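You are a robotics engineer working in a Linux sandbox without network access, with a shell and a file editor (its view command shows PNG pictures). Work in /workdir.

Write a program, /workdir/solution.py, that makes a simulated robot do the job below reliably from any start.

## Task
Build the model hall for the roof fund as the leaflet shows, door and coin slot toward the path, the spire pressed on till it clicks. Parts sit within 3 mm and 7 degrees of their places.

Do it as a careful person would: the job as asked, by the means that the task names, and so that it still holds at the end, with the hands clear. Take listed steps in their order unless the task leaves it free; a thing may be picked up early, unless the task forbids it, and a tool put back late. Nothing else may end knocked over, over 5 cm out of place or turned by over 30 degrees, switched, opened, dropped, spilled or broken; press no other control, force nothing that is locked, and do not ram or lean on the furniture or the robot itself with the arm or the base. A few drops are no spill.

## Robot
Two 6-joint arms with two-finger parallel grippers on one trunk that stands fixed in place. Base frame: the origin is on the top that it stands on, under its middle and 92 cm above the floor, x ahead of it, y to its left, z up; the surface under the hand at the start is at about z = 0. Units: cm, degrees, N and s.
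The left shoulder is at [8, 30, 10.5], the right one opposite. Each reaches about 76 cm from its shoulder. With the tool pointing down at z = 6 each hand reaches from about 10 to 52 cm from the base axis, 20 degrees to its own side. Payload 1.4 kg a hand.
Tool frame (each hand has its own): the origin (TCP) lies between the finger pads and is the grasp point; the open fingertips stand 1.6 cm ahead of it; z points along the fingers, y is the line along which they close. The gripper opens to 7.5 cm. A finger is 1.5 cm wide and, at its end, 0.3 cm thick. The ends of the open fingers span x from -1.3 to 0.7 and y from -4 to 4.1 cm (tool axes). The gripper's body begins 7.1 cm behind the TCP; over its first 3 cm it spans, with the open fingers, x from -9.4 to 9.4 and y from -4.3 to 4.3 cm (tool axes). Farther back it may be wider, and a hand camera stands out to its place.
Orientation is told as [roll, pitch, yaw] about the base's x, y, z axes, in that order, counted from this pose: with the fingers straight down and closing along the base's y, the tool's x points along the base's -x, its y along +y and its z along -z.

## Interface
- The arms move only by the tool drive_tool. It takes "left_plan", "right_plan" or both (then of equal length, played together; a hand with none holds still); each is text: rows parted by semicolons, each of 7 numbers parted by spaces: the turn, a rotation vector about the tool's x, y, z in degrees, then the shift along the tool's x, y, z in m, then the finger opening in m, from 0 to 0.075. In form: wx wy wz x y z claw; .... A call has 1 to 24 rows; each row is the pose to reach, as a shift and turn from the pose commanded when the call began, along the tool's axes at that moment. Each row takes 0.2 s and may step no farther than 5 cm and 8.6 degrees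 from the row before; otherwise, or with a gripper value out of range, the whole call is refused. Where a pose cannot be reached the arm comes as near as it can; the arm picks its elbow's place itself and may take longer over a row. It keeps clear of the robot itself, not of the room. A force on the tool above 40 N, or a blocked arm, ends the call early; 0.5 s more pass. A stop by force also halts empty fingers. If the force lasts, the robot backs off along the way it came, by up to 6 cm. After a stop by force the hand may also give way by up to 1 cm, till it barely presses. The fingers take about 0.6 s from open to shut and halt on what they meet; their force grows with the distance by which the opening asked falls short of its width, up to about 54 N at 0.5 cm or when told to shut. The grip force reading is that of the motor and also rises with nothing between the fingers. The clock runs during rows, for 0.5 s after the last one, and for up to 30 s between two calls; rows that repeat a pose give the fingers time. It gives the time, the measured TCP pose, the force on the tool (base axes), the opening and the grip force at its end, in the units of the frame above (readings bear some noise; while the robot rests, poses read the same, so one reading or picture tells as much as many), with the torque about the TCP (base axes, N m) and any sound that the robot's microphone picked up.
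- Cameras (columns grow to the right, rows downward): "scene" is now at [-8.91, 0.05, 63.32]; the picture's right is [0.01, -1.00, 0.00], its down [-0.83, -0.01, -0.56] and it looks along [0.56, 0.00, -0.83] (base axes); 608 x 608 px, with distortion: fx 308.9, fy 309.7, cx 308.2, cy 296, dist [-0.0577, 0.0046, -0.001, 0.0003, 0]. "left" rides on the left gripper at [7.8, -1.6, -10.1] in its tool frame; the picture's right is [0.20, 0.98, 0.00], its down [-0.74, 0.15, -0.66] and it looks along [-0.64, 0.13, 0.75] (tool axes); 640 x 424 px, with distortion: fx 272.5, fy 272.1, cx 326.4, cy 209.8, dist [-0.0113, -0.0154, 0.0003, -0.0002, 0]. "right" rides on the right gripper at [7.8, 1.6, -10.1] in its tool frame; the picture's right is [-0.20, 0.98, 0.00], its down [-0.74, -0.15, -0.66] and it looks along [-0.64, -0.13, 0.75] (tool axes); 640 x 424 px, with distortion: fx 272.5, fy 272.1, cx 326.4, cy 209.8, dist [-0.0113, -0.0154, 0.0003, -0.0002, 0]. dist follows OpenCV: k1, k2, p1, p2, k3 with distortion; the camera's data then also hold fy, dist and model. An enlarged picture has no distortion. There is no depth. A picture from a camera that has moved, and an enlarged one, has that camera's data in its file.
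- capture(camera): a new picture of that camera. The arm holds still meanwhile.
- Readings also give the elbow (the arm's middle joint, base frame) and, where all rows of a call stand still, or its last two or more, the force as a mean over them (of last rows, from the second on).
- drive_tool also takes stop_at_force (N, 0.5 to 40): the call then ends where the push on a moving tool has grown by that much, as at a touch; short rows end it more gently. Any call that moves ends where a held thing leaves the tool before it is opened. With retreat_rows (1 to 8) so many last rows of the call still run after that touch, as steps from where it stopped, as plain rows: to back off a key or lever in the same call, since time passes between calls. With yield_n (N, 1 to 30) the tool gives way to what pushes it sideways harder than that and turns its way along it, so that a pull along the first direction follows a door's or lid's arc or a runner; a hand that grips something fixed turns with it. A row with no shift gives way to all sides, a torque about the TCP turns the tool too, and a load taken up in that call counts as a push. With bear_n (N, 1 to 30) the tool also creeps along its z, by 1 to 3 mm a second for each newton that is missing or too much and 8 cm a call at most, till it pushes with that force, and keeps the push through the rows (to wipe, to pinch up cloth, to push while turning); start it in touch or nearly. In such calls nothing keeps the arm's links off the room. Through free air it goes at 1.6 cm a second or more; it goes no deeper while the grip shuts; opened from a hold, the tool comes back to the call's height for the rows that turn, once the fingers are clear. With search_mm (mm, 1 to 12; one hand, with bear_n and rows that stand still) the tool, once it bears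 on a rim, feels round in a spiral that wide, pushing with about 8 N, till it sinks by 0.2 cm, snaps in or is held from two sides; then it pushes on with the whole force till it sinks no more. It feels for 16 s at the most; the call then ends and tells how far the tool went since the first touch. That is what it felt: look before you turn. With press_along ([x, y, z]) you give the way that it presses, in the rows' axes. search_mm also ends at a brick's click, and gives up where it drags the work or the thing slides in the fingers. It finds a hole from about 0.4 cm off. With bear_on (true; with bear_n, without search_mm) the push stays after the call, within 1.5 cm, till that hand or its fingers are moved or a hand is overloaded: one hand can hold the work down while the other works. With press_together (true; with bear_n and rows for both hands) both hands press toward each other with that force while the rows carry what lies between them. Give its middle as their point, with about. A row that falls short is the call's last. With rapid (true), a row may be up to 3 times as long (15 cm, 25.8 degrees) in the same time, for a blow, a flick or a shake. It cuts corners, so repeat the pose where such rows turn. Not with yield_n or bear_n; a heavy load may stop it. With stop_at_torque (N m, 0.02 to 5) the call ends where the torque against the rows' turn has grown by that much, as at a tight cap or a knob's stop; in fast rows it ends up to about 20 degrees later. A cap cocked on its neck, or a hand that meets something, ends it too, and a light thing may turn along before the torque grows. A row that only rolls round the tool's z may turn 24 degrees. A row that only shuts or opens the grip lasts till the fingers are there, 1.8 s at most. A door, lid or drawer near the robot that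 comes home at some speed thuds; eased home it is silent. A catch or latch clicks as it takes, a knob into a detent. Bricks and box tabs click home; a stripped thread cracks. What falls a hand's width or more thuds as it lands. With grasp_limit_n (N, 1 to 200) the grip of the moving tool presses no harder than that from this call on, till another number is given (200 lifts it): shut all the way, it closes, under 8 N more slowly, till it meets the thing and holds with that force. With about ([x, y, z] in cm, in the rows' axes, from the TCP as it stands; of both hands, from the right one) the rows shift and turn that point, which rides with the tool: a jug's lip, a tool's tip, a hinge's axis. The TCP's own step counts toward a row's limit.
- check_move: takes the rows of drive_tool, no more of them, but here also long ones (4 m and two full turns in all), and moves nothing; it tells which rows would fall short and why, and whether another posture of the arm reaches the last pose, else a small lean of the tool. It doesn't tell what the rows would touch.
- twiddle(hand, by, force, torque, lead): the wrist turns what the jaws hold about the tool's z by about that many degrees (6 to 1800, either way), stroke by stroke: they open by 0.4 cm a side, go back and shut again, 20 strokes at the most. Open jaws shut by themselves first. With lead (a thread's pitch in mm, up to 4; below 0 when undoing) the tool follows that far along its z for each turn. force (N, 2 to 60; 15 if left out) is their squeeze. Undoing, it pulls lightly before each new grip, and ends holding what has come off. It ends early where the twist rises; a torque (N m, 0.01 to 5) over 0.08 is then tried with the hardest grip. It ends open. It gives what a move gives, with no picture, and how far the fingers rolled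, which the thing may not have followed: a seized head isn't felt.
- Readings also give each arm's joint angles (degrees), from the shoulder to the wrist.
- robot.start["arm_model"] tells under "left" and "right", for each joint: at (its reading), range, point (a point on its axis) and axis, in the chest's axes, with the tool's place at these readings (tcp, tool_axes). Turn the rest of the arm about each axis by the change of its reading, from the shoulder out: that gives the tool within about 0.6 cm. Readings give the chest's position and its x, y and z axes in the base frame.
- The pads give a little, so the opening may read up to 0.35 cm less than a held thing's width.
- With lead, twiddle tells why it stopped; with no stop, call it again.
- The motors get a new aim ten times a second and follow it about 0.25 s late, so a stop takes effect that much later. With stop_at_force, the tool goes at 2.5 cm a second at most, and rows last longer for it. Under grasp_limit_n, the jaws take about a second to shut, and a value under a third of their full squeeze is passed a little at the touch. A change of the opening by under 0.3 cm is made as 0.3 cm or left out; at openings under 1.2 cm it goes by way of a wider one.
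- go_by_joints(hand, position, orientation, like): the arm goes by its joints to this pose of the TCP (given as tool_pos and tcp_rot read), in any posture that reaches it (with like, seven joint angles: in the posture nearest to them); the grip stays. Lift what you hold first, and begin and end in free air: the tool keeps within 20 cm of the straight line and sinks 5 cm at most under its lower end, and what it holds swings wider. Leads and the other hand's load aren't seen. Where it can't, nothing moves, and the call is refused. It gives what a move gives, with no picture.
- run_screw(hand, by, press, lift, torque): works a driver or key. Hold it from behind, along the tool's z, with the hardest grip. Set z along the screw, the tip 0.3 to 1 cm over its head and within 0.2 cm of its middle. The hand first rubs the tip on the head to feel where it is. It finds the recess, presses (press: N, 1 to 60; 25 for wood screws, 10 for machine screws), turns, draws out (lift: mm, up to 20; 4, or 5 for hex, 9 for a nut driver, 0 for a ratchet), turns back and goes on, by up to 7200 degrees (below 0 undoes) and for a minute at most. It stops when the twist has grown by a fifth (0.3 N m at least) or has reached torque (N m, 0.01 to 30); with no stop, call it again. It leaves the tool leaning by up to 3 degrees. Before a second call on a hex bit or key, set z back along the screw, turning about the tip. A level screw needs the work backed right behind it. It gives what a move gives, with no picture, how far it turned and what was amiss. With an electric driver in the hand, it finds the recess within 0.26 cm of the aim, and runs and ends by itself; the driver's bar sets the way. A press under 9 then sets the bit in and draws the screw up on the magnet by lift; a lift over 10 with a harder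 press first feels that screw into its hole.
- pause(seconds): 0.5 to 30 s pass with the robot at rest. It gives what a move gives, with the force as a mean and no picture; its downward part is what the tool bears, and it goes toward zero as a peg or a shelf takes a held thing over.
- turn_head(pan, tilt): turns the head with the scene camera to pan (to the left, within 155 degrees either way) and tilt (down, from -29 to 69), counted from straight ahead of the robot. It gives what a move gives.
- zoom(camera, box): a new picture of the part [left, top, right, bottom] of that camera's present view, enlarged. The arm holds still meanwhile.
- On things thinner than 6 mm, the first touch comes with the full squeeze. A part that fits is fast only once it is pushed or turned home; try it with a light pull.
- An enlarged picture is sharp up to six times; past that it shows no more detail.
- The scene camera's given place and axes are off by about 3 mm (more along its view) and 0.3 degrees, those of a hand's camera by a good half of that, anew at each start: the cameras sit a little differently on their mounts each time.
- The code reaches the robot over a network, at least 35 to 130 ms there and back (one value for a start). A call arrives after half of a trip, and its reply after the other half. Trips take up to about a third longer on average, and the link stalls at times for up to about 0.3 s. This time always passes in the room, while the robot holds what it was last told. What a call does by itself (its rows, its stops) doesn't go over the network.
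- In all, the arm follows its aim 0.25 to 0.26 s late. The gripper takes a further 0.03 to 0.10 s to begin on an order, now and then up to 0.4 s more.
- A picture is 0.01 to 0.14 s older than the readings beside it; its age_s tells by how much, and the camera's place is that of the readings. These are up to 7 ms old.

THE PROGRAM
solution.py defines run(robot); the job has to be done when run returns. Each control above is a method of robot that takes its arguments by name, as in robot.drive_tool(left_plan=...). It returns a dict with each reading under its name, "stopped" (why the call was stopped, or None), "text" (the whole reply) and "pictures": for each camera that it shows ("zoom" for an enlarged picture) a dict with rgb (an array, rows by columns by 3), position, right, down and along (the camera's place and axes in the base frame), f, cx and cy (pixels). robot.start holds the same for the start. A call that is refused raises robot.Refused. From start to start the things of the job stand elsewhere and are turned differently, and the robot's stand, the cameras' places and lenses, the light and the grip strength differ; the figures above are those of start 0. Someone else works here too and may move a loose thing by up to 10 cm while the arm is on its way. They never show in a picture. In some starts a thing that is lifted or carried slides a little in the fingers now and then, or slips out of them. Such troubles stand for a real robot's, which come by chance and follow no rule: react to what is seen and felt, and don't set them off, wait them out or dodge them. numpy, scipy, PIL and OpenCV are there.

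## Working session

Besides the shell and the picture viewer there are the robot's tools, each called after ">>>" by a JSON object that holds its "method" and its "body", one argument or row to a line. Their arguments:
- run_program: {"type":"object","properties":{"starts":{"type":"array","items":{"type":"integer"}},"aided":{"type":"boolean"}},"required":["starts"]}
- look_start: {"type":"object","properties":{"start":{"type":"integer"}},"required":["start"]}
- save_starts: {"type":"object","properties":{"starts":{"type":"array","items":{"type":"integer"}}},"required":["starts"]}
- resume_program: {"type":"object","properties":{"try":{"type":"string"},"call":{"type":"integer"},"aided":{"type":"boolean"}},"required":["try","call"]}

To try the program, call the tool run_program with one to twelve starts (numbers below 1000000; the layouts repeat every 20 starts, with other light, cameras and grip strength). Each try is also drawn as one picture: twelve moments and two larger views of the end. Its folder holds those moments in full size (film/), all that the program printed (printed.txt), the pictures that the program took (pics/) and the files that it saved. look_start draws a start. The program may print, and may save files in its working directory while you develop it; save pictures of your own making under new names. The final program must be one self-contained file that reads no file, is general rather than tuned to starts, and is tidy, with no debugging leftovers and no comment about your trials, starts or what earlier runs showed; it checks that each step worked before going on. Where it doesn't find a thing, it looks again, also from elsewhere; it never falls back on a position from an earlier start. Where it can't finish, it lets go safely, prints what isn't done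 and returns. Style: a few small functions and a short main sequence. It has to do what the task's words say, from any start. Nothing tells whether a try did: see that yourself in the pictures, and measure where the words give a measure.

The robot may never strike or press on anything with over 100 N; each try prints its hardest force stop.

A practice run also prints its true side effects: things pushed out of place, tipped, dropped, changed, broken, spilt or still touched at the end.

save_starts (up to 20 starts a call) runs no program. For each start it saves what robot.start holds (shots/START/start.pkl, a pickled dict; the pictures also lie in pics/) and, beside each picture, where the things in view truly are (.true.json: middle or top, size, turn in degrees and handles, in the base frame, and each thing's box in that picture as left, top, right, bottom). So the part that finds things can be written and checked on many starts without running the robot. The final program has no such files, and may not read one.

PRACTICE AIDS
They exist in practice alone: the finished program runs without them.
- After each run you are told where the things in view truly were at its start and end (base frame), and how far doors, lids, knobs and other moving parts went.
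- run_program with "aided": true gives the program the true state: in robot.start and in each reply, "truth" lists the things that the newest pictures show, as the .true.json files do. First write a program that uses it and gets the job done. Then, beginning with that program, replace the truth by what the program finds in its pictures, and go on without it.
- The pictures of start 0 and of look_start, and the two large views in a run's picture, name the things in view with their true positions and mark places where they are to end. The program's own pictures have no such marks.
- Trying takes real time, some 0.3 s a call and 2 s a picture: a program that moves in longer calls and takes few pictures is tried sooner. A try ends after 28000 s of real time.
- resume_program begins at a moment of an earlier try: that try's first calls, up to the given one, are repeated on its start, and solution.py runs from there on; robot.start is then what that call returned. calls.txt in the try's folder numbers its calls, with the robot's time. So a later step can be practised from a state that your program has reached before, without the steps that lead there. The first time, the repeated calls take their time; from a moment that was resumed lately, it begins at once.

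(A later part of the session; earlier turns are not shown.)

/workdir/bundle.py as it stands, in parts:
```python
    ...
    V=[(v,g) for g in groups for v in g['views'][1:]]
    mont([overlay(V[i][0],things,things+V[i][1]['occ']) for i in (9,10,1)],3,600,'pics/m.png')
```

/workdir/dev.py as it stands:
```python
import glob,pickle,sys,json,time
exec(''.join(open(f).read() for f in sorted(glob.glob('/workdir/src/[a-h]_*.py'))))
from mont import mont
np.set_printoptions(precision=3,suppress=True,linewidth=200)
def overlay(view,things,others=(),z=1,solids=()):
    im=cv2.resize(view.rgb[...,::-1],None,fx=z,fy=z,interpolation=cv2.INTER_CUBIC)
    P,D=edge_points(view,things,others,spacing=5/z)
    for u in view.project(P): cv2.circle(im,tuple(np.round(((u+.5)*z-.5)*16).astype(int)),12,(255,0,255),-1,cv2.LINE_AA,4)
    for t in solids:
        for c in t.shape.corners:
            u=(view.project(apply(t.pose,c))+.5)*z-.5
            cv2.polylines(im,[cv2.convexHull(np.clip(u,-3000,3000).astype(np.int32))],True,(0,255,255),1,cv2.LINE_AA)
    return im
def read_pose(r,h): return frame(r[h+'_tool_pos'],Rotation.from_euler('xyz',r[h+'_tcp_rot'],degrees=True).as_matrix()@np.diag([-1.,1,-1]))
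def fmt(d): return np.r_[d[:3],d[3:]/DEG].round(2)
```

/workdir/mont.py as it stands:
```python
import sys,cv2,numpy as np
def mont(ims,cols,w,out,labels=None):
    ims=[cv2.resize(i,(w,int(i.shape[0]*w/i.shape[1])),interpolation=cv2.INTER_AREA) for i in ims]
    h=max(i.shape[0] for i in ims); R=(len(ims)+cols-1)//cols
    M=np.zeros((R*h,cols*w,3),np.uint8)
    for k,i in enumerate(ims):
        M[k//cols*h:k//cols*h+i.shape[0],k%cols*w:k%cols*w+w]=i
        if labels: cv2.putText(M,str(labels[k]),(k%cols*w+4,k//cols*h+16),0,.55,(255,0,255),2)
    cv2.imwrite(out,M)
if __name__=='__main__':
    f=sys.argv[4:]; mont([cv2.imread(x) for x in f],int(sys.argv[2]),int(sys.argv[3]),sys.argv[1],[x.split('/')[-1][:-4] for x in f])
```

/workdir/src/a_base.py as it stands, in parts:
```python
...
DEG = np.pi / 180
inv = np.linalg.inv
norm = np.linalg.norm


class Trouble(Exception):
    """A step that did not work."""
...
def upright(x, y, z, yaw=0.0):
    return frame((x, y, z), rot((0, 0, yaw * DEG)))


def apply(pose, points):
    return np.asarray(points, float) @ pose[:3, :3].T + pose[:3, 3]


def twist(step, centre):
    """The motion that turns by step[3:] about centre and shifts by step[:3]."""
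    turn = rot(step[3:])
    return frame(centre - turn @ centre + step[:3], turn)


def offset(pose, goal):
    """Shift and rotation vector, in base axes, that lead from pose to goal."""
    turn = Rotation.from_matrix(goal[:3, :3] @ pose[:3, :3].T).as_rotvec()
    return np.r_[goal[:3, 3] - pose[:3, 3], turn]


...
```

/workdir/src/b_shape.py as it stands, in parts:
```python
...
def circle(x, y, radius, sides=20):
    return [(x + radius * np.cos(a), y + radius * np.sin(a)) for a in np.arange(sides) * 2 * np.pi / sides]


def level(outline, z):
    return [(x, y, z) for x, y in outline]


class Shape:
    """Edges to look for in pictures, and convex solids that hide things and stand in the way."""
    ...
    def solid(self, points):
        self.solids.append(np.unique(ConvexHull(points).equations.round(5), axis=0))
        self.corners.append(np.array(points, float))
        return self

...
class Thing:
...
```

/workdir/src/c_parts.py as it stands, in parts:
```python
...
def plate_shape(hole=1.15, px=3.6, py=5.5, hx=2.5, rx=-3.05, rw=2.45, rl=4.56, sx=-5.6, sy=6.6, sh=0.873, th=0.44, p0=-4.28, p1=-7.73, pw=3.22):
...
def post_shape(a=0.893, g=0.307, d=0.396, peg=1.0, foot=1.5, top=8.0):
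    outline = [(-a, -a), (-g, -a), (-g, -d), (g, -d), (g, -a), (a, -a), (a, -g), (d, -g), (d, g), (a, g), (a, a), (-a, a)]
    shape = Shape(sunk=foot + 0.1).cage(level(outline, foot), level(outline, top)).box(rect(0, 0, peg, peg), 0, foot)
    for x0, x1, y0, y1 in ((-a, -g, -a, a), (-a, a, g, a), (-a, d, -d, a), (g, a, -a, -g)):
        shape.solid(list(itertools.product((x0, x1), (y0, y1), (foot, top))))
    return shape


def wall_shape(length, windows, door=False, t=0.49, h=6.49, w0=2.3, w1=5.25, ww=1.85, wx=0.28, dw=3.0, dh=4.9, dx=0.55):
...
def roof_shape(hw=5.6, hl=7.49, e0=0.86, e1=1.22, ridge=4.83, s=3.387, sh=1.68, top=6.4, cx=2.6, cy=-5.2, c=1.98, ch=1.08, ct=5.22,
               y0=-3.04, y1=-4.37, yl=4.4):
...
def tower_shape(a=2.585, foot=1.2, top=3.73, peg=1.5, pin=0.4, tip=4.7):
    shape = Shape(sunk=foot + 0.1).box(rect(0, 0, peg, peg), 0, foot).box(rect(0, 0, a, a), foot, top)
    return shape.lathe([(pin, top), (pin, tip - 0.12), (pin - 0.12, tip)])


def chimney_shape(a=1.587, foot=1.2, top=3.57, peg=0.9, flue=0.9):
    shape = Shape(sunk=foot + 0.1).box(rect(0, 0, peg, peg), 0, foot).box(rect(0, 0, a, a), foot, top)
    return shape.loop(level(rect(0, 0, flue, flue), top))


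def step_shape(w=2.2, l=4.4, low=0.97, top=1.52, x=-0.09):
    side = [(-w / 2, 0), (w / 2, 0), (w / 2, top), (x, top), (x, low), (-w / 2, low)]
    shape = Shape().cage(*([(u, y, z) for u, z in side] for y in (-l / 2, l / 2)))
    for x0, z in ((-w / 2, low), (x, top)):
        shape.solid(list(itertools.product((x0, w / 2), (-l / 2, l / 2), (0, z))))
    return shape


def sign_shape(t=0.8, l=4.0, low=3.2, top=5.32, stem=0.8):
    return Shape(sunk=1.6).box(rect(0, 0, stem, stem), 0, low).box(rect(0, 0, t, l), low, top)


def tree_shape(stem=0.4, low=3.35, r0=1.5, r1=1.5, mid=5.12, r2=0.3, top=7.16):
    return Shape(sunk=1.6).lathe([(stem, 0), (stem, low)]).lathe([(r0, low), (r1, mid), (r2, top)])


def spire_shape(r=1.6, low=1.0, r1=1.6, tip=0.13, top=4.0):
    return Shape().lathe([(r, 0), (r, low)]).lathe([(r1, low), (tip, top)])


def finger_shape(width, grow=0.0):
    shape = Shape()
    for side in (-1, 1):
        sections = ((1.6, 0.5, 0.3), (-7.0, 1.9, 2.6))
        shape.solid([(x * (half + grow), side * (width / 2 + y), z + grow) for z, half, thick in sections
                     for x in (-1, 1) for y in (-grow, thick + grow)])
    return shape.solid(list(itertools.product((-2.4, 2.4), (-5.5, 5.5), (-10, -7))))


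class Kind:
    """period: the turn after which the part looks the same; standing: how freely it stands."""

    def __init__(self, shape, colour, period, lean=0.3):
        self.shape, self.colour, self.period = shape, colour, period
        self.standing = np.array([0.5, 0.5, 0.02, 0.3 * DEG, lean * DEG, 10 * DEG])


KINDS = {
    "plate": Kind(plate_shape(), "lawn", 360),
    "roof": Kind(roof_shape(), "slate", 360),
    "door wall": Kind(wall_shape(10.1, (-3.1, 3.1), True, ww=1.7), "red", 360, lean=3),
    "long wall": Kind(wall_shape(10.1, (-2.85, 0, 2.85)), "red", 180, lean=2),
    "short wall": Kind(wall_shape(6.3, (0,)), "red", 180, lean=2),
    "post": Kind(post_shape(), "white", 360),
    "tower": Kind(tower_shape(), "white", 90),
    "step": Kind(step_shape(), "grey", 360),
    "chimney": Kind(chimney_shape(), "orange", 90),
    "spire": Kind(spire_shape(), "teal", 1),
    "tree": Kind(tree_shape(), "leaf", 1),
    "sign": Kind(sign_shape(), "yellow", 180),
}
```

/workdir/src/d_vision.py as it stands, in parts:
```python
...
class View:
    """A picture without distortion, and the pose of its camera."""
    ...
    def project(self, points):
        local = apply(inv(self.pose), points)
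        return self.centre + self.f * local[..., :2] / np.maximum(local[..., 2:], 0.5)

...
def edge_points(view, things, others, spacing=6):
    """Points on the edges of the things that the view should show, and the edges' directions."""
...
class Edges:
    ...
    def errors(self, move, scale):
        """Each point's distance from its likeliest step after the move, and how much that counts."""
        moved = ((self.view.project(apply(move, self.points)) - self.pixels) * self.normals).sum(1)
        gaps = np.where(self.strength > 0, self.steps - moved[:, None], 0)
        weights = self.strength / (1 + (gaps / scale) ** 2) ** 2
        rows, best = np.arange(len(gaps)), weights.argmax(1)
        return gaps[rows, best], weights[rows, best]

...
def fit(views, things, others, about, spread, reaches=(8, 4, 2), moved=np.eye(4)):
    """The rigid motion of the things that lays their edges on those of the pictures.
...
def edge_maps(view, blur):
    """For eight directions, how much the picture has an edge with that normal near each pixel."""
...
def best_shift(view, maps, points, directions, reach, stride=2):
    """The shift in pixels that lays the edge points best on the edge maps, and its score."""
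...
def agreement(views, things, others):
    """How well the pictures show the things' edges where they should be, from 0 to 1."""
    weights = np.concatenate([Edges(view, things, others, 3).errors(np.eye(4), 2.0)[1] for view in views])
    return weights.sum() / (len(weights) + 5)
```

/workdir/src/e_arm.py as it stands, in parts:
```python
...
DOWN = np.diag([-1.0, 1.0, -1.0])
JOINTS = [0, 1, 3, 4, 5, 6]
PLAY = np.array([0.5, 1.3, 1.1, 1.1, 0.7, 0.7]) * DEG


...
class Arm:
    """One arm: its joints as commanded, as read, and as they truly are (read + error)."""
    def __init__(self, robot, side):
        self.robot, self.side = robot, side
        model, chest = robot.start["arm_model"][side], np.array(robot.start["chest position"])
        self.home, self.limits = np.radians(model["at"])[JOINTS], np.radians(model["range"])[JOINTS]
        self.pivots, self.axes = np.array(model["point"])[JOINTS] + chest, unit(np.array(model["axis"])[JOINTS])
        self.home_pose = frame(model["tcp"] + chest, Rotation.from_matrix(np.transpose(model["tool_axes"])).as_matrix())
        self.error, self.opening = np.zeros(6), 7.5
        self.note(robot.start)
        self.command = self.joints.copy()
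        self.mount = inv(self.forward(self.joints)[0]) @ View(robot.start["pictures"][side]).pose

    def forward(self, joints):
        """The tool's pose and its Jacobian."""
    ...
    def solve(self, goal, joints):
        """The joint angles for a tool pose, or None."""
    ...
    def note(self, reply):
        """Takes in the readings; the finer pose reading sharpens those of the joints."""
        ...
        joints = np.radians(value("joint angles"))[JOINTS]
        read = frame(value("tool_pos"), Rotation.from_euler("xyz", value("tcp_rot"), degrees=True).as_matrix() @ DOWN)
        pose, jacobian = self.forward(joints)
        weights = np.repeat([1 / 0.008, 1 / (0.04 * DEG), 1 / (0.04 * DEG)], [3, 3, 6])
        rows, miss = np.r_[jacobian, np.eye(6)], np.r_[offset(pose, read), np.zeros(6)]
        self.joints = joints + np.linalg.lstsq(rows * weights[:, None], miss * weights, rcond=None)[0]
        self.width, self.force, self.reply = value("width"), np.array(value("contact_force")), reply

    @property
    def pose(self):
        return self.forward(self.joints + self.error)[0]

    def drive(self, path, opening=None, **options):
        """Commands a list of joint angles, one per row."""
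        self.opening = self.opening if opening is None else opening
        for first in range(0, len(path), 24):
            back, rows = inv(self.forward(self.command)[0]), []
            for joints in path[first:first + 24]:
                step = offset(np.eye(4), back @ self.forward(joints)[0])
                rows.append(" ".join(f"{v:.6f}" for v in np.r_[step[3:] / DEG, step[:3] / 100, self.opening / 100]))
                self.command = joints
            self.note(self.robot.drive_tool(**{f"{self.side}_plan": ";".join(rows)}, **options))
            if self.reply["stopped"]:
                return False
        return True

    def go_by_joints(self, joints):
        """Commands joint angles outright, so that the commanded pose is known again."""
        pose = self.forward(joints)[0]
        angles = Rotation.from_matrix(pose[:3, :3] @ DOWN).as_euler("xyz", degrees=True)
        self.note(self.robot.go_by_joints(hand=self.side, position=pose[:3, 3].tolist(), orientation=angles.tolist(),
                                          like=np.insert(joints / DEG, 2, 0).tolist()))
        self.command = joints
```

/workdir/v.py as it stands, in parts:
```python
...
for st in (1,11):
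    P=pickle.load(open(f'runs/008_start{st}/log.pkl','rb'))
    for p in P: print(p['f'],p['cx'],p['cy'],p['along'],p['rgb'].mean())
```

```bash
cd /workdir; cat > src/f_find.py <<'E'


# ---------------------------------------------------------------- finding parts in the head camera

# hue (degrees), its tolerance, and the ranges of saturation and of brightness against the table's white
COLOURS = {"lawn": (110, 25, (0.25, 1), (0.3, 2)), "leaf": (125, 35, (0.2, 1), (0.08, 0.6)),
           "teal": (172, 20, (0.25, 1), (0.15, 2)), "red": (2, 12, (0.42, 1), (0.2, 2)),
           "orange": (17, 8, (0.58, 1), (0.3, 2)), "yellow": (48, 9, (0.6, 1), (0.45, 2)),
           "slate": (222, 40, (0.06, 0.5), (0.18, 0.7)), "white": (0, 180, (0, 0.22), (0.6, 3)),
           "grey": (0, 180, (0, 0.22), (0.3, 0.95)), "wood": (33, 10, (0.3, 0.68), (0.5, 2))}


def table_white(view):
    pixels = view.rgb.reshape(-1, 3).astype(float)
    low, high = pixels.min(1), pixels.max(1)
    return np.median(pixels[(low > 0.7 * high) & (high > np.percentile(high, 60)) & (high < 250)], axis=0)


def colour_mask(view, white, name):
    balanced = cv2.GaussianBlur(view.rgb / white, (0, 0), 0.8).astype(np.float32)
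    hue, saturation, value = np.moveaxis(cv2.cvtColor(balanced, cv2.COLOR_RGB2HSV), 2, 0)
    middle, tolerance, (low, high), (dark, bright) = COLOURS[name]
    return ((np.abs((hue - middle + 180) % 360 - 180) <= tolerance) & (saturation >= low) & (saturation <= high)
            & (value >= dark) & (value <= bright)).astype(np.float32)


def outline_mask(view, point_sets):
    mask = np.zeros(view.size[::-1], np.uint8)
    for points in point_sets:
        cv2.fillConvexPoly(mask, cv2.convexHull(np.round(view.project(points)).astype(np.int32)), 1)
    return mask


def silhouette(view, thing):
    return outline_mask(view, [apply(thing.pose, corners) for corners in thing.shape.corners
                               if corners[:, 2].max() > thing.shape.sunk])


def on_plane(view, pixel, z):
    ray = view.ray(pixel)
    return view.pose[:3, 3] + ray * (z - view.pose[2, 3]) / ray[2]


def colour_spots(mask, size, count):
    """The pixels about which most of a patch of that size has the colour, and least of its surroundings."""
    blur = lambda width: cv2.blur(cv2.blur(mask, (int(width) | 1,) * 2), (int(width) | 1,) * 2)
    density, spots = blur(0.6 * size) - 0.7 * blur(2.4 * size), []
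    while len(spots) < count and density.max() > 0.1:
        row, column = np.unravel_index(density.argmax(), density.shape)
        spots.append(np.array([column, row], float))
        cv2.circle(density, (int(column), int(row)), int(size * 0.6), 0, -1)
    return spots


def candidates(view, maps, colour, kind, ground, others, count):
    """Standing poses of that kind of part that the view supports, as (score, thing), the best first."""
    shape, period = KINDS[kind].shape, KINDS[kind].period
    extent = np.ptp(np.vstack(shape.corners), axis=0)
    scale = view.f / norm(on_plane(view, view.size / 2, ground) - view.pose[:3, 3])
    size, results = scale * np.sqrt(extent[1] * max(extent[0], 0.7 * extent[2])), []
    for spot in colour_spots(colour, size, count):
        x, y, _ = on_plane(view, spot, ground + 0.6 * extent[2])
        middle, guesses = np.array([x, y, ground + extent[2] / 2]), []
        for yaw in np.arange(0, period, 600 / max(extent[1] * scale, 40)):
            thing = Thing(kind, shape, upright(x, y, ground, yaw))
            points, directions = edge_points(view, [thing], [], spacing=max(3, size / 12))
            if len(points) > 12:
                shift, score = best_shift(view, maps, points, directions, int(size * 0.35) + 4)
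                thing.pose[:2, 3] = on_plane(view, view.project(middle) + shift, middle[2])[:2]
                guesses.append((score, thing))
        for _, thing in sorted(guesses, key=lambda guess: -guess[0])[:4]:
            thing.pose = fit([view], [thing], others, thing.pose, KINDS[kind].standing, (4, 2))[0] @ thing.pose
            filled = colour[silhouette(view, thing) > 0].sum() / (silhouette(view, thing).sum() + 1)
            results.append((agreement([view], [thing], others) * min(1, filled / 0.5), thing))
    return sorted(results, key=lambda result: -result[0])


def board_outline(view, white, plate):
    """The corners of the wooden board that the plate lies on."""
    lawn = cv2.dilate(silhouette(view, plate), np.ones((7, 7), np.uint8))
    wood = cv2.morphologyEx(colour_mask(view, white, "wood").astype(np.uint8), cv2.MORPH_OPEN, np.ones((3, 3), np.uint8))
    labels = cv2.connectedComponents(wood | lawn)[1]
    pixels = np.argwhere(labels == np.median(labels[lawn > 0]))[:, ::-1]
    rim = [on_plane(view, pixel, plate.pose[2, 3])[:2] for pixel in cv2.convexHull(pixels.astype(np.int32))[:, 0]]
    return cv2.boxPoints(cv2.minAreaRect(np.float32(rim))).astype(float)


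def stitch(tiles):
    """One picture from enlarged ones that share their camera."""
    f = min(tile["f"] for tile in tiles)
    spans = np.array([(np.array([[0, 0], tile["rgb"].shape[1::-1]]) - (tile["cx"], tile["cy"])) * f / tile["f"] for tile in tiles])
    centre, size = -spans.min((0, 1)), np.ptp(spans, axis=(0, 1)).astype(int)
    rgb = np.zeros((size[1], size[0], 3), np.uint8)
    for tile, span in zip(tiles, spans):
        scale = f / tile["f"]
        matrix = np.c_[scale * np.eye(2), span[0] + centre + (scale - 1) / 2]
        cv2.warpAffine(np.ascontiguousarray(tile["rgb"]), matrix, tuple(map(int, size)), rgb, cv2.INTER_LINEAR, cv2.BORDER_TRANSPARENT)
    return dict(tiles[0], rgb=rgb, f=f, cx=centre[0], cy=centre[1])


def find_parts(view, white, board, ground, kinds, known):
    """Finds one standing part for each of the kinds, among things that are known already."""
    maps, found = edge_maps(view, 1.5), []
    free = outline_mask(view, [level(board, ground) + level(0.9 * board + 0.1 * board.mean(0), ground + 4)])
    for thing in known:
        free &= 1 - silhouette(view, thing)
    for kind in kinds:
        colour = colour_mask(view, white, KINDS[kind].colour) * free
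        results = candidates(view, maps, colour, kind, ground, known + found, 6)
        if DEBUG is not None: DEBUG.append((kind, results))
        if results and results[0][0] > 0.3:
            found.append(results[0][1])
            free &= 1 - cv2.dilate(silhouette(view, found[-1]), np.ones((5, 5), np.uint8))
    return found
DEBUG = None
E
cat > tfind.py <<'E'
from dev import *
import dev
ims=[]
for st in (1,4,9,11):
    P=pickle.load(open(f'runs/008_start{st}/log.pkl','rb')); v=View(P[0]); w=table_white(v); t=time.time()
    r=candidates(v,edge_maps(v,1.3),colour_mask(v,w,'lawn'),'plate',2.0,[],3); s,plate=r[0]
    board=board_outline(v,w,plate); print(st,round(s,2),plate.pose[:3,3],board.round(1).ravel())
    m=View(stitch(P[1:4]))
    mv,f=fit([m],[plate],[],plate.pose,[1,1,1,.5*DEG,.5*DEG,5*DEG],(10,5,2)); plate.pose=mv@plate.pose
    print(f,plate.pose[:3,3],plate.pose[:3,2]/DEG)
    dev.DEBUG=D=[]
    kinds=['roof','door wall','long wall','short wall','short wall']+['post']*4+['tower','step','chimney','spire','tree','sign']
    F=find_parts(m,w,board,plate.pose[2,3],kinds,[plate])
    for k,r in D: print(' %-10s'%k,' '.join('%.2f(%.1f,%.1f,%.0f)'%(s,*o.pose[:2,3],np.arctan2(o.pose[1,0],o.pose[0,0])/DEG) for s,o in r[:5]))
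    print(time.time()-t)
    ims.append(overlay(m,F+[plate],F+[plate],1))
mont([ims[0],ims[3]],1,1400,'pics/m.png')
E
python3 tfind.py
```

```text
1 0.92 [28.798 -4.618  1.999] [ 19.2  26.6  19.3 -35.8  52.8 -35.8  52.8  26.6]
0.9847094801223242 [28.985 -4.657  1.674] [ 0.218 -0.123 57.295]
 roof       0.89(43.9,-25.1,0) 0.89(43.9,-25.1,0) 0.89(43.9,-25.1,0) 0.73(43.9,-25.1,-180) 0.51(44.0,-26.0,-0)
 door wall  0.76(29.5,15.4,180) 0.76(29.5,15.4,180) 0.75(23.8,15.4,-0) 0.65(29.5,15.4,-0) 0.65(29.5,15.4,-0)
 long wall  0.53(23.8,16.6,0) 0.47(35.5,13.2,180) 0.47(35.5,13.2,180) 0.47(35.5,13.2,0) 0.47(35.5,13.2,0)
 short wall 0.90(35.5,11.4,0) 0.90(35.5,11.4,0) 0.90(35.5,11.4,0) 0.90(35.5,11.4,0) 0.89(35.5,11.4,-180)
 short wall 0.85(35.5,20.9,180) 0.85(35.5,20.9,180) 0.84(35.5,20.9,-0) 0.84(35.5,20.9,-0) 0.84(35.5,20.9,-0)
 post       0.88(23.5,-19.7,0) 0.84(29.0,-19.7,0) 0.80(23.5,-25.2,0) 0.80(23.5,-25.2,0) 0.80(23.5,-25.2,0)
 post       0.84(29.0,-19.7,0) 0.80(23.5,-25.2,0) 0.80(23.5,-25.2,0) 0.80(23.5,-25.2,0) 0.80(23.5,-25.2,0)
 post       0.80(23.5,-25.2,0) 0.80(23.5,-25.2,0) 0.80(23.5,-25.2,0) 0.80(23.5,-25.2,0) 0.75(29.0,-25.2,-0)
 post       0.75(29.0,-25.2,-0) 0.75(29.0,-25.2,-0) 0.75(29.0,-25.2,0) 0.75(29.0,-25.2,0) 0.55(29.1,-24.9,58)
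 tower      0.75(45.6,21.4,90) 0.73(45.6,21.4,-0) 0.44(45.6,21.3,11) 0.42(45.6,21.4,74) 0.19(51.6,-10.5,0)
 step       0.86(45.5,1.4,-0) 0.86(45.5,1.4,-0) 0.86(45.5,1.4,-0) 0.55(44.8,1.4,-180) 0.40(54.8,11.0,154)
 chimney    0.86(45.5,9.4,89) 0.86(45.5,9.4,89) 0.86(45.5,9.4,89) 0.86(45.5,9.4,89) 0.85(45.5,9.4,-0)
 spire      0.89(45.5,15.4,0) 0.89(45.5,15.4,0) 0.88(45.5,15.4,-0) 0.29(44.8,14.7,0) 0.15(43.9,15.3,-0)
 tree       0.71(30.0,-31.7,0) 0.71(30.0,-31.7,-0) 0.71(30.0,-31.7,-1) 0.23(29.0,-30.9,-0) 0.10(52.1,-18.4,0)
 sign       0.77(23.5,-31.7,-180) 0.77(23.5,-31.7,0) 0.76(23.5,-31.7,1) 0.58(23.5,-32.4,0) 0.57(23.5,-32.5,180)
8.40888786315918
4 0.91 [29.203 10.278  2.   ] [ 19.1  41.6  19.2 -20.9  53.3 -20.9  53.2  41.6]
0.9848484848484849 [29.293 10.322  1.826] [ 0.019 -0.038 57.296]
 roof       0.86(44.3,-10.2,-0) 0.86(44.3,-10.2,-0) 0.86(44.3,-10.2,-0) 0.86(44.3,-10.2,-0) 0.49(44.3,-11.0,-0)
 door wall  0.82(29.8,30.4,180) 0.69(29.8,30.4,-0) 0.69(29.8,30.4,-0) 0.59(29.9,29.1,180) 0.59(24.1,29.8,180)
 long wall  0.79(23.8,30.4,-0) 0.74(24.0,30.4,-180) 0.54(24.0,31.6,0) 0.53(24.1,31.7,-180) 0.46(24.2,28.8,-0)
 short wall 0.91(35.9,26.4,-0) 0.91(35.9,26.4,180) 0.91(35.9,26.4,-0) 0.91(35.9,26.4,-0) 0.91(35.9,26.4,180)
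 short wall 0.88(35.9,35.9,180) 0.87(35.9,35.9,180) 0.87(35.9,35.9,-0) 0.87(35.9,35.9,-0) 0.87(35.9,35.9,-0)
 post       0.85(29.3,-4.7,0) 0.83(23.8,-4.7,0) 0.83(23.8,-4.7,0) 0.82(23.8,-10.2,0) 0.80(29.3,-10.2,-0)
 post       0.83(23.8,-4.7,0) 0.81(23.8,-10.2,0) 0.80(29.3,-10.2,-0) 0.80(29.3,-10.2,-0) 0.70(23.8,-4.7,90)
 post       0.81(23.8,-10.2,0) 0.80(29.3,-10.2,-0) 0.80(29.3,-10.2,-0) 0.58(23.8,-10.0,74) 0.58(23.8,-10.2,90)
 post       0.80(29.3,-10.2,-0) 0.80(29.3,-10.2,-0) 0.58(29.3,-10.2,90) 0.49(29.3,-10.2,-90) 0.42(28.7,-10.0,89)
 tower      0.75(45.9,36.4,0) 0.75(45.9,36.4,90) 0.52(46.0,36.4,9) 0.49(46.0,36.5,74) 0.22(51.1,-10.5,89)
 step       0.89(45.9,16.3,-0) 0.89(45.9,16.3,-0) 0.89(45.9,16.3,-0) 0.89(45.9,16.3,-0) 0.89(45.9,16.3,-0)
 chimney    0.87(45.9,24.4,90) 0.87(45.9,24.4,90) 0.87(45.9,24.4,90) 0.87(45.9,24.4,90) 0.86(45.9,24.4,1)
 spire      0.88(45.9,30.4,0) 0.88(45.9,30.4,-0) 0.88(45.9,30.4,-0) 0.35(45.2,29.5,0) 0.35(45.2,29.5,0)
 tree       0.69(30.2,-16.7,1) 0.68(30.2,-16.7,0) 0.68(30.2,-16.7,0) 0.68(30.2,-16.7,-1) 0.11(52.5,-4.4,-0)
 sign       0.83(23.7,-16.7,-180) 0.83(23.7,-16.7,-180) 0.83(23.7,-16.7,0) 0.83(23.7,-16.7,0) 0.57(23.7,-17.4,0)
8.020098209381104
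9 0.89 [24.426 10.491  2.002] [ 14.5  42.1  14.7 -21.3  49.3 -21.1  49.1  42.2]
0.9858757062146892 [24.122 10.385  2.567] [ 0.076 -0.135 57.296]
 roof       0.81(39.1,-10.1,-0) 0.81(39.1,-10.1,-0) 0.81(39.1,-10.1,-0) 0.81(39.1,-10.1,0) 0.79(39.1,-10.1,0)
 door wall  0.81(24.7,30.4,180) 0.81(24.7,30.4,180) 0.81(24.7,30.4,180) 0.81(24.7,30.4,180) 0.69(24.7,30.4,-0)
 long wall  0.74(18.7,30.5,0) 0.66(18.9,30.4,180) 0.54(18.8,31.7,0) 0.48(30.7,28.3,180) 0.48(30.7,28.3,180)
 short wall 0.93(30.7,26.4,180) 0.93(30.7,26.4,180) 0.93(30.7,26.4,180) 0.93(30.7,26.4,180) 0.92(30.7,26.4,-0)
 short wall 0.85(30.7,36.0,-0) 0.85(30.7,36.0,-0) 0.85(30.7,36.0,-0) 0.85(30.7,36.0,180) 0.85(30.7,36.0,180)
 post       0.85(24.1,-10.1,0) 0.83(18.6,-4.6,0) 0.83(24.1,-4.6,0) 0.80(18.6,-10.1,-0) 0.68(24.1,-4.6,90)
 post       0.83(18.6,-4.6,0) 0.83(24.1,-4.6,0) 0.80(18.6,-10.1,-0) 0.68(24.1,-4.6,90) 0.66(18.6,-4.6,90)
 post       0.83(24.1,-4.6,0) 0.80(18.6,-10.1,-0) 0.68(24.1,-4.6,90) 0.56(18.6,-9.9,72) 0.53(18.6,-10.1,90)
 post       0.80(18.6,-10.1,-0) 0.80(18.6,-10.1,-0) 0.56(18.6,-9.9,72) 0.53(18.6,-10.1,90) 0.52(18.2,-10.3,-23)
 tower      0.74(40.8,36.5,90) 0.73(40.8,36.5,0) 0.52(40.8,36.5,7) 0.47(12.7,36.2,-2) 0.46(40.8,36.5,75)
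 step       0.88(40.7,16.4,-0) 0.87(40.7,16.4,-0) 0.87(40.7,16.4,-0) 0.46(14.0,34.7,161) 0.41(40.3,16.4,-174)
 chimney    0.87(40.7,24.4,90) 0.87(40.7,24.4,90) 0.87(40.7,24.4,90) 0.87(40.7,24.4,90) 0.86(40.7,24.4,90)
 spire      0.89(40.7,30.5,-0) 0.89(40.7,30.5,-0) 0.89(40.7,30.5,-0) 0.30(40.2,29.7,0) 0.29(40.2,29.7,0)
 tree       0.69(25.1,-16.6,-0) 0.68(25.1,-16.6,-3) 0.66(25.1,-16.6,3) 0.66(25.1,-16.6,4) 0.13(46.8,1.1,0)
 sign       0.84(18.6,-16.6,-180) 0.84(18.6,-16.6,0) 0.84(18.6,-16.6,0) 0.83(18.6,-16.6,-180) 0.56(18.6,-17.4,0)
8.816146850585938
11 0.89 [24.46  14.952  2.   ] [ 14.6 -16.6  48.7 -16.6  48.7  46.3  14.7  46.3]
0.9830508474576272 [24.457 14.961  1.989] [ 0.18  -0.098 57.295]
 roof       0.82(39.4,-5.6,-0) 0.82(39.4,-5.6,-0) 0.82(39.4,-5.6,-0) 0.82(39.4,-5.6,-0) 0.82(39.4,-5.6,-0)
 door wall  0.79(25.1,35.0,180) 0.79(25.1,35.0,180) 0.79(25.1,35.0,180) 0.79(25.1,35.0,180) 0.69(25.1,35.0,-0)
 long wall  0.71(19.2,35.1,-0) 0.68(19.3,35.0,180) 0.48(19.3,38.2,-0) 0.47(31.1,32.9,180) 0.47(31.1,32.9,180)
 short wall 0.91(31.1,31.0,180) 0.91(31.1,31.0,180) 0.91(31.1,31.0,180) 0.91(31.1,31.0,180) 0.91(31.1,31.0,-0)
 short wall 0.79(31.1,40.5,180) 0.79(31.1,40.5,179) 0.79(31.1,40.5,180) 0.79(31.1,40.5,180) 0.78(31.1,40.5,-0)
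 post       0.77(18.9,-5.5,-0) 0.77(24.4,-5.6,0) 0.61(24.4,-5.6,90) 0.58(18.9,-5.5,90) 0.49(18.9,-5.5,-90)
 post       0.85(18.9,-0.0,-1) 0.82(18.9,-0.1,-2) 0.77(24.4,-5.6,0) 0.73(18.9,-0.0,90) 0.61(24.4,-5.6,90)
 post       0.84(24.4,-0.1,-1) 0.84(24.4,-0.1,-1) 0.77(24.4,-5.6,0) 0.75(24.4,-0.1,89) 0.61(24.4,-5.6,90)
 post       0.77(24.4,-5.6,0) 0.61(24.4,-5.6,90) 0.46(24.4,-5.6,-90) 0.38(24.4,-5.6,-180) 0.33(12.4,36.9,165)
 tower      0.72(41.2,41.0,90) 0.71(41.2,41.0,-0) 0.49(41.2,41.0,75) 0.47(41.2,41.0,9) 0.38(13.2,35.9,-2)
 step       0.87(41.0,20.9,-0) 0.86(41.0,20.9,-0) 0.86(41.0,20.9,-0) 0.86(41.0,20.9,-0) 0.86(41.0,20.9,-0)
 chimney    0.83(41.1,28.9,89) 0.81(41.1,28.9,89) 0.81(41.1,28.9,89) 0.81(41.1,28.9,89) 0.81(41.1,28.9,89)
 spire      0.87(41.1,35.0,0) 0.87(41.1,35.0,0) 0.87(41.1,35.0,0) 0.28(40.5,34.0,0) 0.27(40.5,34.0,-0)
 tree       0.64(25.3,-12.1,8) 0.64(25.3,-12.1,8) 0.64(25.3,-12.1,8) 0.64(25.3,-12.1,8) 0.20(25.7,-12.2,0)
 sign       0.83(18.8,-12.0,-0) 0.83(18.8,-12.0,-0) 0.83(18.8,-12.0,180) 0.83(18.8,-12.0,180) 0.57(18.8,-13.1,-180)
7.977296590805054
```

```bash
cd /workdir
cat > v.py <<'E'
from dev import *
class R: start=pickle.load(open('shots/0/start.pkl','rb'))
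for s in ('left','right'):
    a=Arm(R,s); print(a.limits.T/DEG, a.home/DEG); print(a.pivots.T); print(a.axes.T); print(a.mount)
ims=[]
for st in (0,7):
  s=pickle.load(open(f'shots/{st}/start.pkl','rb')); R.start=s
  for h in ('left','right'):
    a=Arm(R,h); v=View(s['pictures'][h]); g=Thing('hand',finger_shape(7.5),a.pose)
    im=overlay(v,[Thing('x',step_shape(),upright(0,0,0))],[],2,[g]) if False else cv2.resize(v.rgb[...,::-1],None,fx=2,fy=2,interpolation=cv2.INTER_CUBIC)
    for sd in (-1,1):
      for x in (-1.3,-.75,0,.7):
        for z in (1.6,0,-2,-4):
            u=(v.project(apply(a.pose,[x,sd*3.75,z]))+.5)*2-.5; cv2.circle(im,tuple(u.round().astype(int)),2,(0,0,255) if x==0 else (0,255,255),-1)
    ims.append(np.clip(im[280:760,250:1150].astype(int)*3//2,0,255).astype(np.uint8))
mont(ims,2,900,'pics/m.png')
E
python3 v.py
```

```text
[[-148.  -88.    2.  -88.    2. -118.]
 [ 173.  118.  175.   88.  178.  118.]] [ 0.64 25.17 75.89 79.29 89.29  0.97]
[[ 6.01  8.01 19.24 44.43 48.34 44.37]
 [30.   29.98 29.85 29.57 29.53 29.53]
 [ 6.41 10.5  34.4  35.59 28.16 24.66]]
[[ 0.     0.011  0.011  0.011  1.     0.006]
 [ 0.     1.     1.     1.    -0.011  0.012]
 [-1.     0.     0.     0.    -0.006  1.   ]]
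[[ 0.202 -0.738 -0.643  7.766]
 [ 0.979  0.153  0.132 -1.463]
 [ 0.001 -0.657  0.754 -9.942]
 [ 0.     0.     0.     1.   ]]
[[-148.  -88.    2.  -88.    2. -118.]
 [ 173.  118.  175.   88.  178.  118.]] [ 0.6  25.53 73.71 81.42 89.3   1.07]
[[  6.01   8.01  19.39  44.53  48.4   44.41]
 [-30.   -29.98 -29.86 -29.59 -29.56 -29.55]
 [  6.41  10.5   34.33  36.32  28.87  25.39]]
[[ 0.    -0.011 -0.011 -0.011 -1.    -0.011]
 [ 0.     1.     1.     1.    -0.01   0.012]
 [ 1.     0.     0.     0.     0.011 -1.   ]]
[[ -0.203  -0.738  -0.644   7.792]
 [  0.979  -0.153  -0.134   1.602]
 [  0.001  -0.657   0.754 -10.065]
 [  0.      0.      0.      1.   ]]
```

View /workdir/pics/m.png

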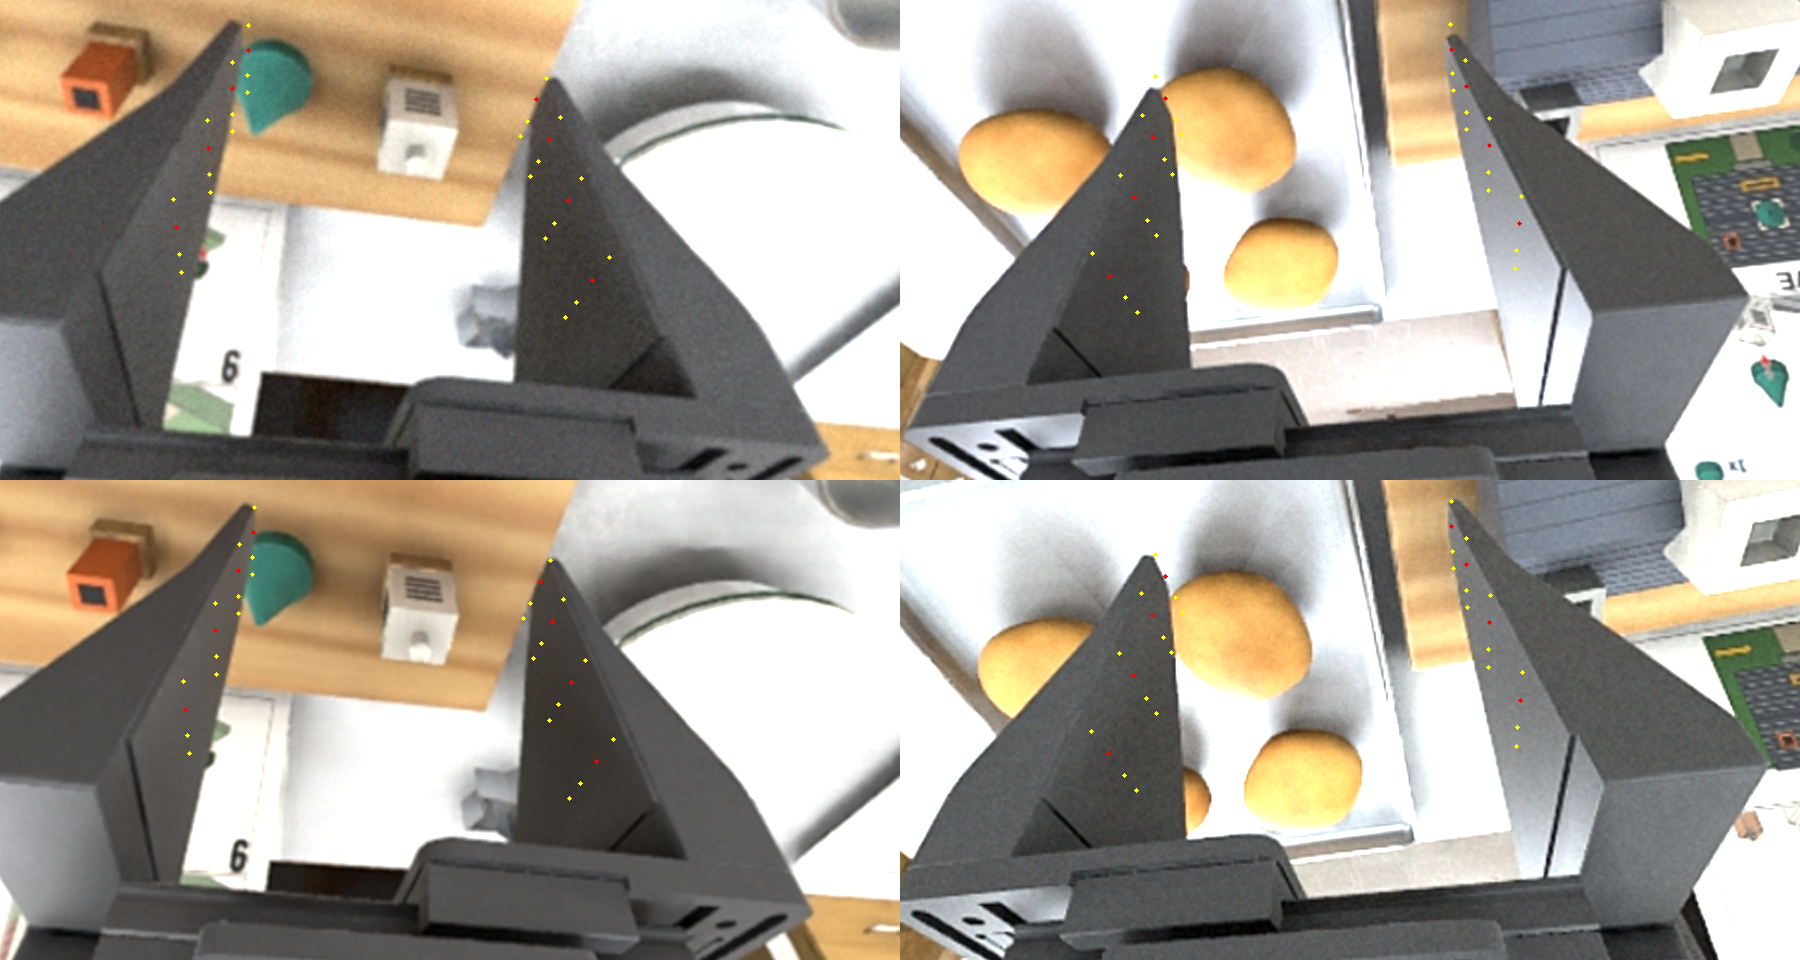

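```bash
cd /workdir; python3 - <<'E'
s=open('src/e_arm.py').read()
s=s.replace('''PLAY = np.array([0.5, 1.3, 1.1, 1.1, 0.7, 0.7]) * DEG
''','''PLAY = np.array([0.5, 1.3, 1.1, 1.1, 0.7, 0.7]) * DEG  # how far friction lets each joint trail its command
SAG = np.array([0, 0.15, 0.2, 0, 0, 0]) * DEG
SHOULDER = np.eye(6)[1]  # the joint that alone lowers the hand almost straight down
WRIST = np.array([0, 0, 0, 1, 1, 1.0])
PARKED = np.radians([-25, -15, 85, 60, 90, 0])
''')
s=s.replace('''        self.error, self.opening = np.zeros(6), 7.5
''','''        self.error, self.errors, self.opening = np.zeros(6), [], 7.5
        self.part, self.hold = None, None
''')
i=s.index('    @property\n    def pose')
s=s[:i]+'''    @property
    def pose(self):
        return self.forward(self.joints + self.error)[0]

    def learn(self, camera_pose):
        """Takes the joints' error from where the hand camera truly is."""
        joints = self.solve(camera_pose @ inv(self.mount), self.joints + self.error)
        if joints is not None:
            self.error = joints - self.joints
            self.errors.append((self.joints, self.error))

    def recall(self, joints):
        """Assumes the error that was last seen in a posture like this one."""
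        if self.errors:
            self.error = min(self.errors[::-1], key=lambda seen: round(norm(seen[0] - joints) / 0.2))[1]

    def margin(self, joints):
        return min((joints - self.limits[:, 0]).min(), (self.limits[:, 1] - joints).min()) / DEG

    def posture(self, goal):
        """The joint angles, elbow up, that bring the tool to the goal, or None."""
        x, y, _ = goal[:3, 3] - self.pivots[0]
        seed = np.radians([0, 20, 70, 60, 90, 0])
        seed[0] = np.arctan2(y, x) * self.axes[0, 2]
        pose, jacobian = self.forward(seed)
        turn = Rotation.from_matrix(goal[:3, :3] @ pose[:3, :3].T).as_rotvec()
        seed[5] = turn @ jacobian[3:, 5]
        joints = self.solve(goal, seed)
        return None if joints is None else (joints + np.pi) % (2 * np.pi) - np.pi

    def reach(self, goal):
        """The readings at which the tool truly is at the goal, near its present pose."""
        joints = self.solve(goal, self.joints + self.error)
        if joints is None or self.margin(joints - self.error) < -1:
            raise Trouble("a pose is out of reach")
        return joints - self.error

    def drive(self, path, opening=None, **options):
        """Commands a list of joint angles, with rows put in where a step is long. False if it was stopped."""
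        self.opening = self.opening if opening is None else opening
        rows, last = [], self.command
        for joints in np.clip(path, self.limits[:, 0], self.limits[:, 1]):
            step = offset(self.forward(last)[0], self.forward(joints)[0])
            count = int(max(norm(step[:3]) / 3, norm(step[3:]) / (7 * DEG), np.abs(joints - last).max() / (6 * DEG))) + 1
            rows += list(np.linspace(last, joints, count + 1)[1:])
            last = joints
        for first in range(0, len(rows), 24):
            back, plan = inv(self.forward(self.command)[0]), []
            for joints in rows[first:first + 24]:
                step = offset(np.eye(4), back @ self.forward(joints)[0])
                plan.append(" ".join(f"{v:.6f}" for v in np.r_[step[3:] / DEG, step[:3] / 100, self.opening / 100]))
                self.command = joints
            self.note(self.robot.drive_tool(**{f"{self.side}_plan": ";".join(plan)}, **options))
            LOG.append(("drive", self.side, np.array(rows[first:first + 24]), self.joints, self.width, self.force, self.reply["stopped"], self.reply["text"])) #dev
            if self.reply["stopped"]:
                self.command = self.joints.copy()
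                return False
        return True

    def anchor(self, joints):
        """Commands joint angles outright, so that the commanded pose is known exactly."""
        pose = self.forward(joints)[0]
        angles = Rotation.from_matrix(pose[:3, :3] @ DOWN).as_euler("xyz", degrees=True)
        self.note(self.robot.go_by_joints(hand=self.side, position=pose[:3, 3].tolist(), orientation=angles.tolist(),
                                          like=np.insert(joints / DEG, 2, 0).tolist()))
        self.command = joints

    def glide(self, goal, pace=0.4, **options):
        """Goes straight to a tool pose, pace cm a row, leading each joint by its play."""
        start, step = self.pose, offset(self.pose, goal)
        count = int(max(norm(step[:3]) / pace, norm(step[3:]) / (1.5 * DEG))) + 2
        path = np.array([self.reach(twist(step * share, start[:3, 3]) @ start) for share in np.linspace(0, 1, count)])
        lead = 0.85 * PLAY * np.clip(np.gradient(path, axis=0) * count / (0.15 * DEG), -1, 1)
        return self.drive(list(path + lead - SAG) + [path[-1] + lead[-1] - SAG, path[-1] - SAG], **options)

    def settle(self, joints, which=1.0, size=2.0):
        """Brings the chosen joints to these angles by a dying shake that gets them past their friction."""
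        middle = np.where(which, joints - SAG, self.joints - SAG)
        shake = which * PLAY * (1, 1, -1, 1, 1, 1)
        swings = np.linspace(size, 0.8, 8) * (-1) ** np.arange(8)
        return self.drive([middle - swing * shake for swing in np.repeat(np.r_[swings, 0], 2)])

    def dip(self, angle, extra=0.0):
        """Turns the shoulder alone to this reading, and then leans on it by extra; the other joints stay stuck."""
        way, rest = np.sign(angle - self.joints[1]), self.joints - SAG
        count = int(abs(angle + extra - self.joints[1]) / (0.25 * DEG)) + 2
        turns = np.linspace(0, angle + extra - self.joints[1], count) + way * 0.9 * PLAY[1]
        return self.drive([rest] + [rest + SHOULDER * turn for turn in np.r_[turns, turns[-1]]])

    def grip(self, opening):
        return self.drive([self.command] * 4, opening)
'''
open('src/e_arm.py','w').write(s)

s=open('src/c_parts.py').read()
i=s.index('def finger_shape')
s=s[:i]+'''def finger_shape(width, grow=0.0):
    shape = Shape()
    for side in (-1, 1):
        sections = ((1.7, 0.4, 0.3), (-7.0, 2.5, 2.6))
        shape.solid([(x * (half + grow), side * (width / 2 + y), z + grow) for z, half, thick in sections
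                     for x in (-1, 1) for y in (-grow, thick + grow)])
    return shape.solid(list(itertools.product((-3.3, 3.3), (-5.5, 5.5), (-10, -7))))


class Kind:
    """period: the turn after which the part looks the same; grips: (the fingers' closing direction as a
    turn from the part's y, the width there, the middle of the pads)."""

    def __init__(self, shape, colour, period, grips, lean=0.3):
        self.shape, self.colour, self.period = shape, colour, period
        self.grips = [(turn + half, width, np.array(pad)) for turns, width, pad in grips for turn in turns for half in (0, 180)]
        self.standing = np.array([0.5, 0.5, 0.02, 0.3 * DEG, lean * DEG, 10 * DEG])


ROUND = range(0, 180, 30)
KINDS = {
    "plate": Kind(plate_shape(), "lawn", 360, []),
    "roof": Kind(roof_shape(), "slate", 360, [([90], 3.4, (0, 0, 5.3)), ([0], 3.4, (0, 0, 6.1))]),
    "long wall": Kind(wall_shape(10.1, (-2.85, 0, 2.85)), "red", 180, [([90], 0.5, (0, 0, 5.4))], lean=2),
    "door wall": Kind(wall_shape(10.1, (-3.1, 3.1), True, ww=1.7), "red", 360, [([90], 0.5, (0, 0, 6.1))], lean=3),
    "short wall": Kind(wall_shape(6.3, (0,)), "red", 180, [([90], 0.5, (0, 0, 5.4))], lean=2),
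    "post": Kind(post_shape(), "white", 360, [([0, 90], 1.8, (0, 0, 5.6))]),
    "tower": Kind(tower_shape(), "white", 90, [([0, 90], 2.6, (0, 0, 2.8))]),
    "step": Kind(step_shape(), "grey", 360, [([0], 4.4, (0.25, 0, 1.7))]),
    "chimney": Kind(chimney_shape(), "orange", 90, [([0, 90], 1.6, (0, 0, 2.8))]),
    "spire": Kind(spire_shape(), "teal", 1, [(ROUND, 3.2, (0, 0, 1.3))]),
    "tree": Kind(tree_shape(), "leaf", 1, [(ROUND, 3.0, (0, 0, 4.5))]),
    "sign": Kind(sign_shape(), "yellow", 180, [([0], 4.0, (0, 0, 4.5)), ([90], 0.8, (0, 0, 4.5))]),
}
'''
open('src/c_parts.py','w').write(s)
s=open('src/a_base.py').read()
s=s.replace("norm = np.linalg.norm\n","norm = np.linalg.norm\nLOG = [] #dev\n")
open('src/a_base.py','w').write(s)
E
```

```text
(no output)
```

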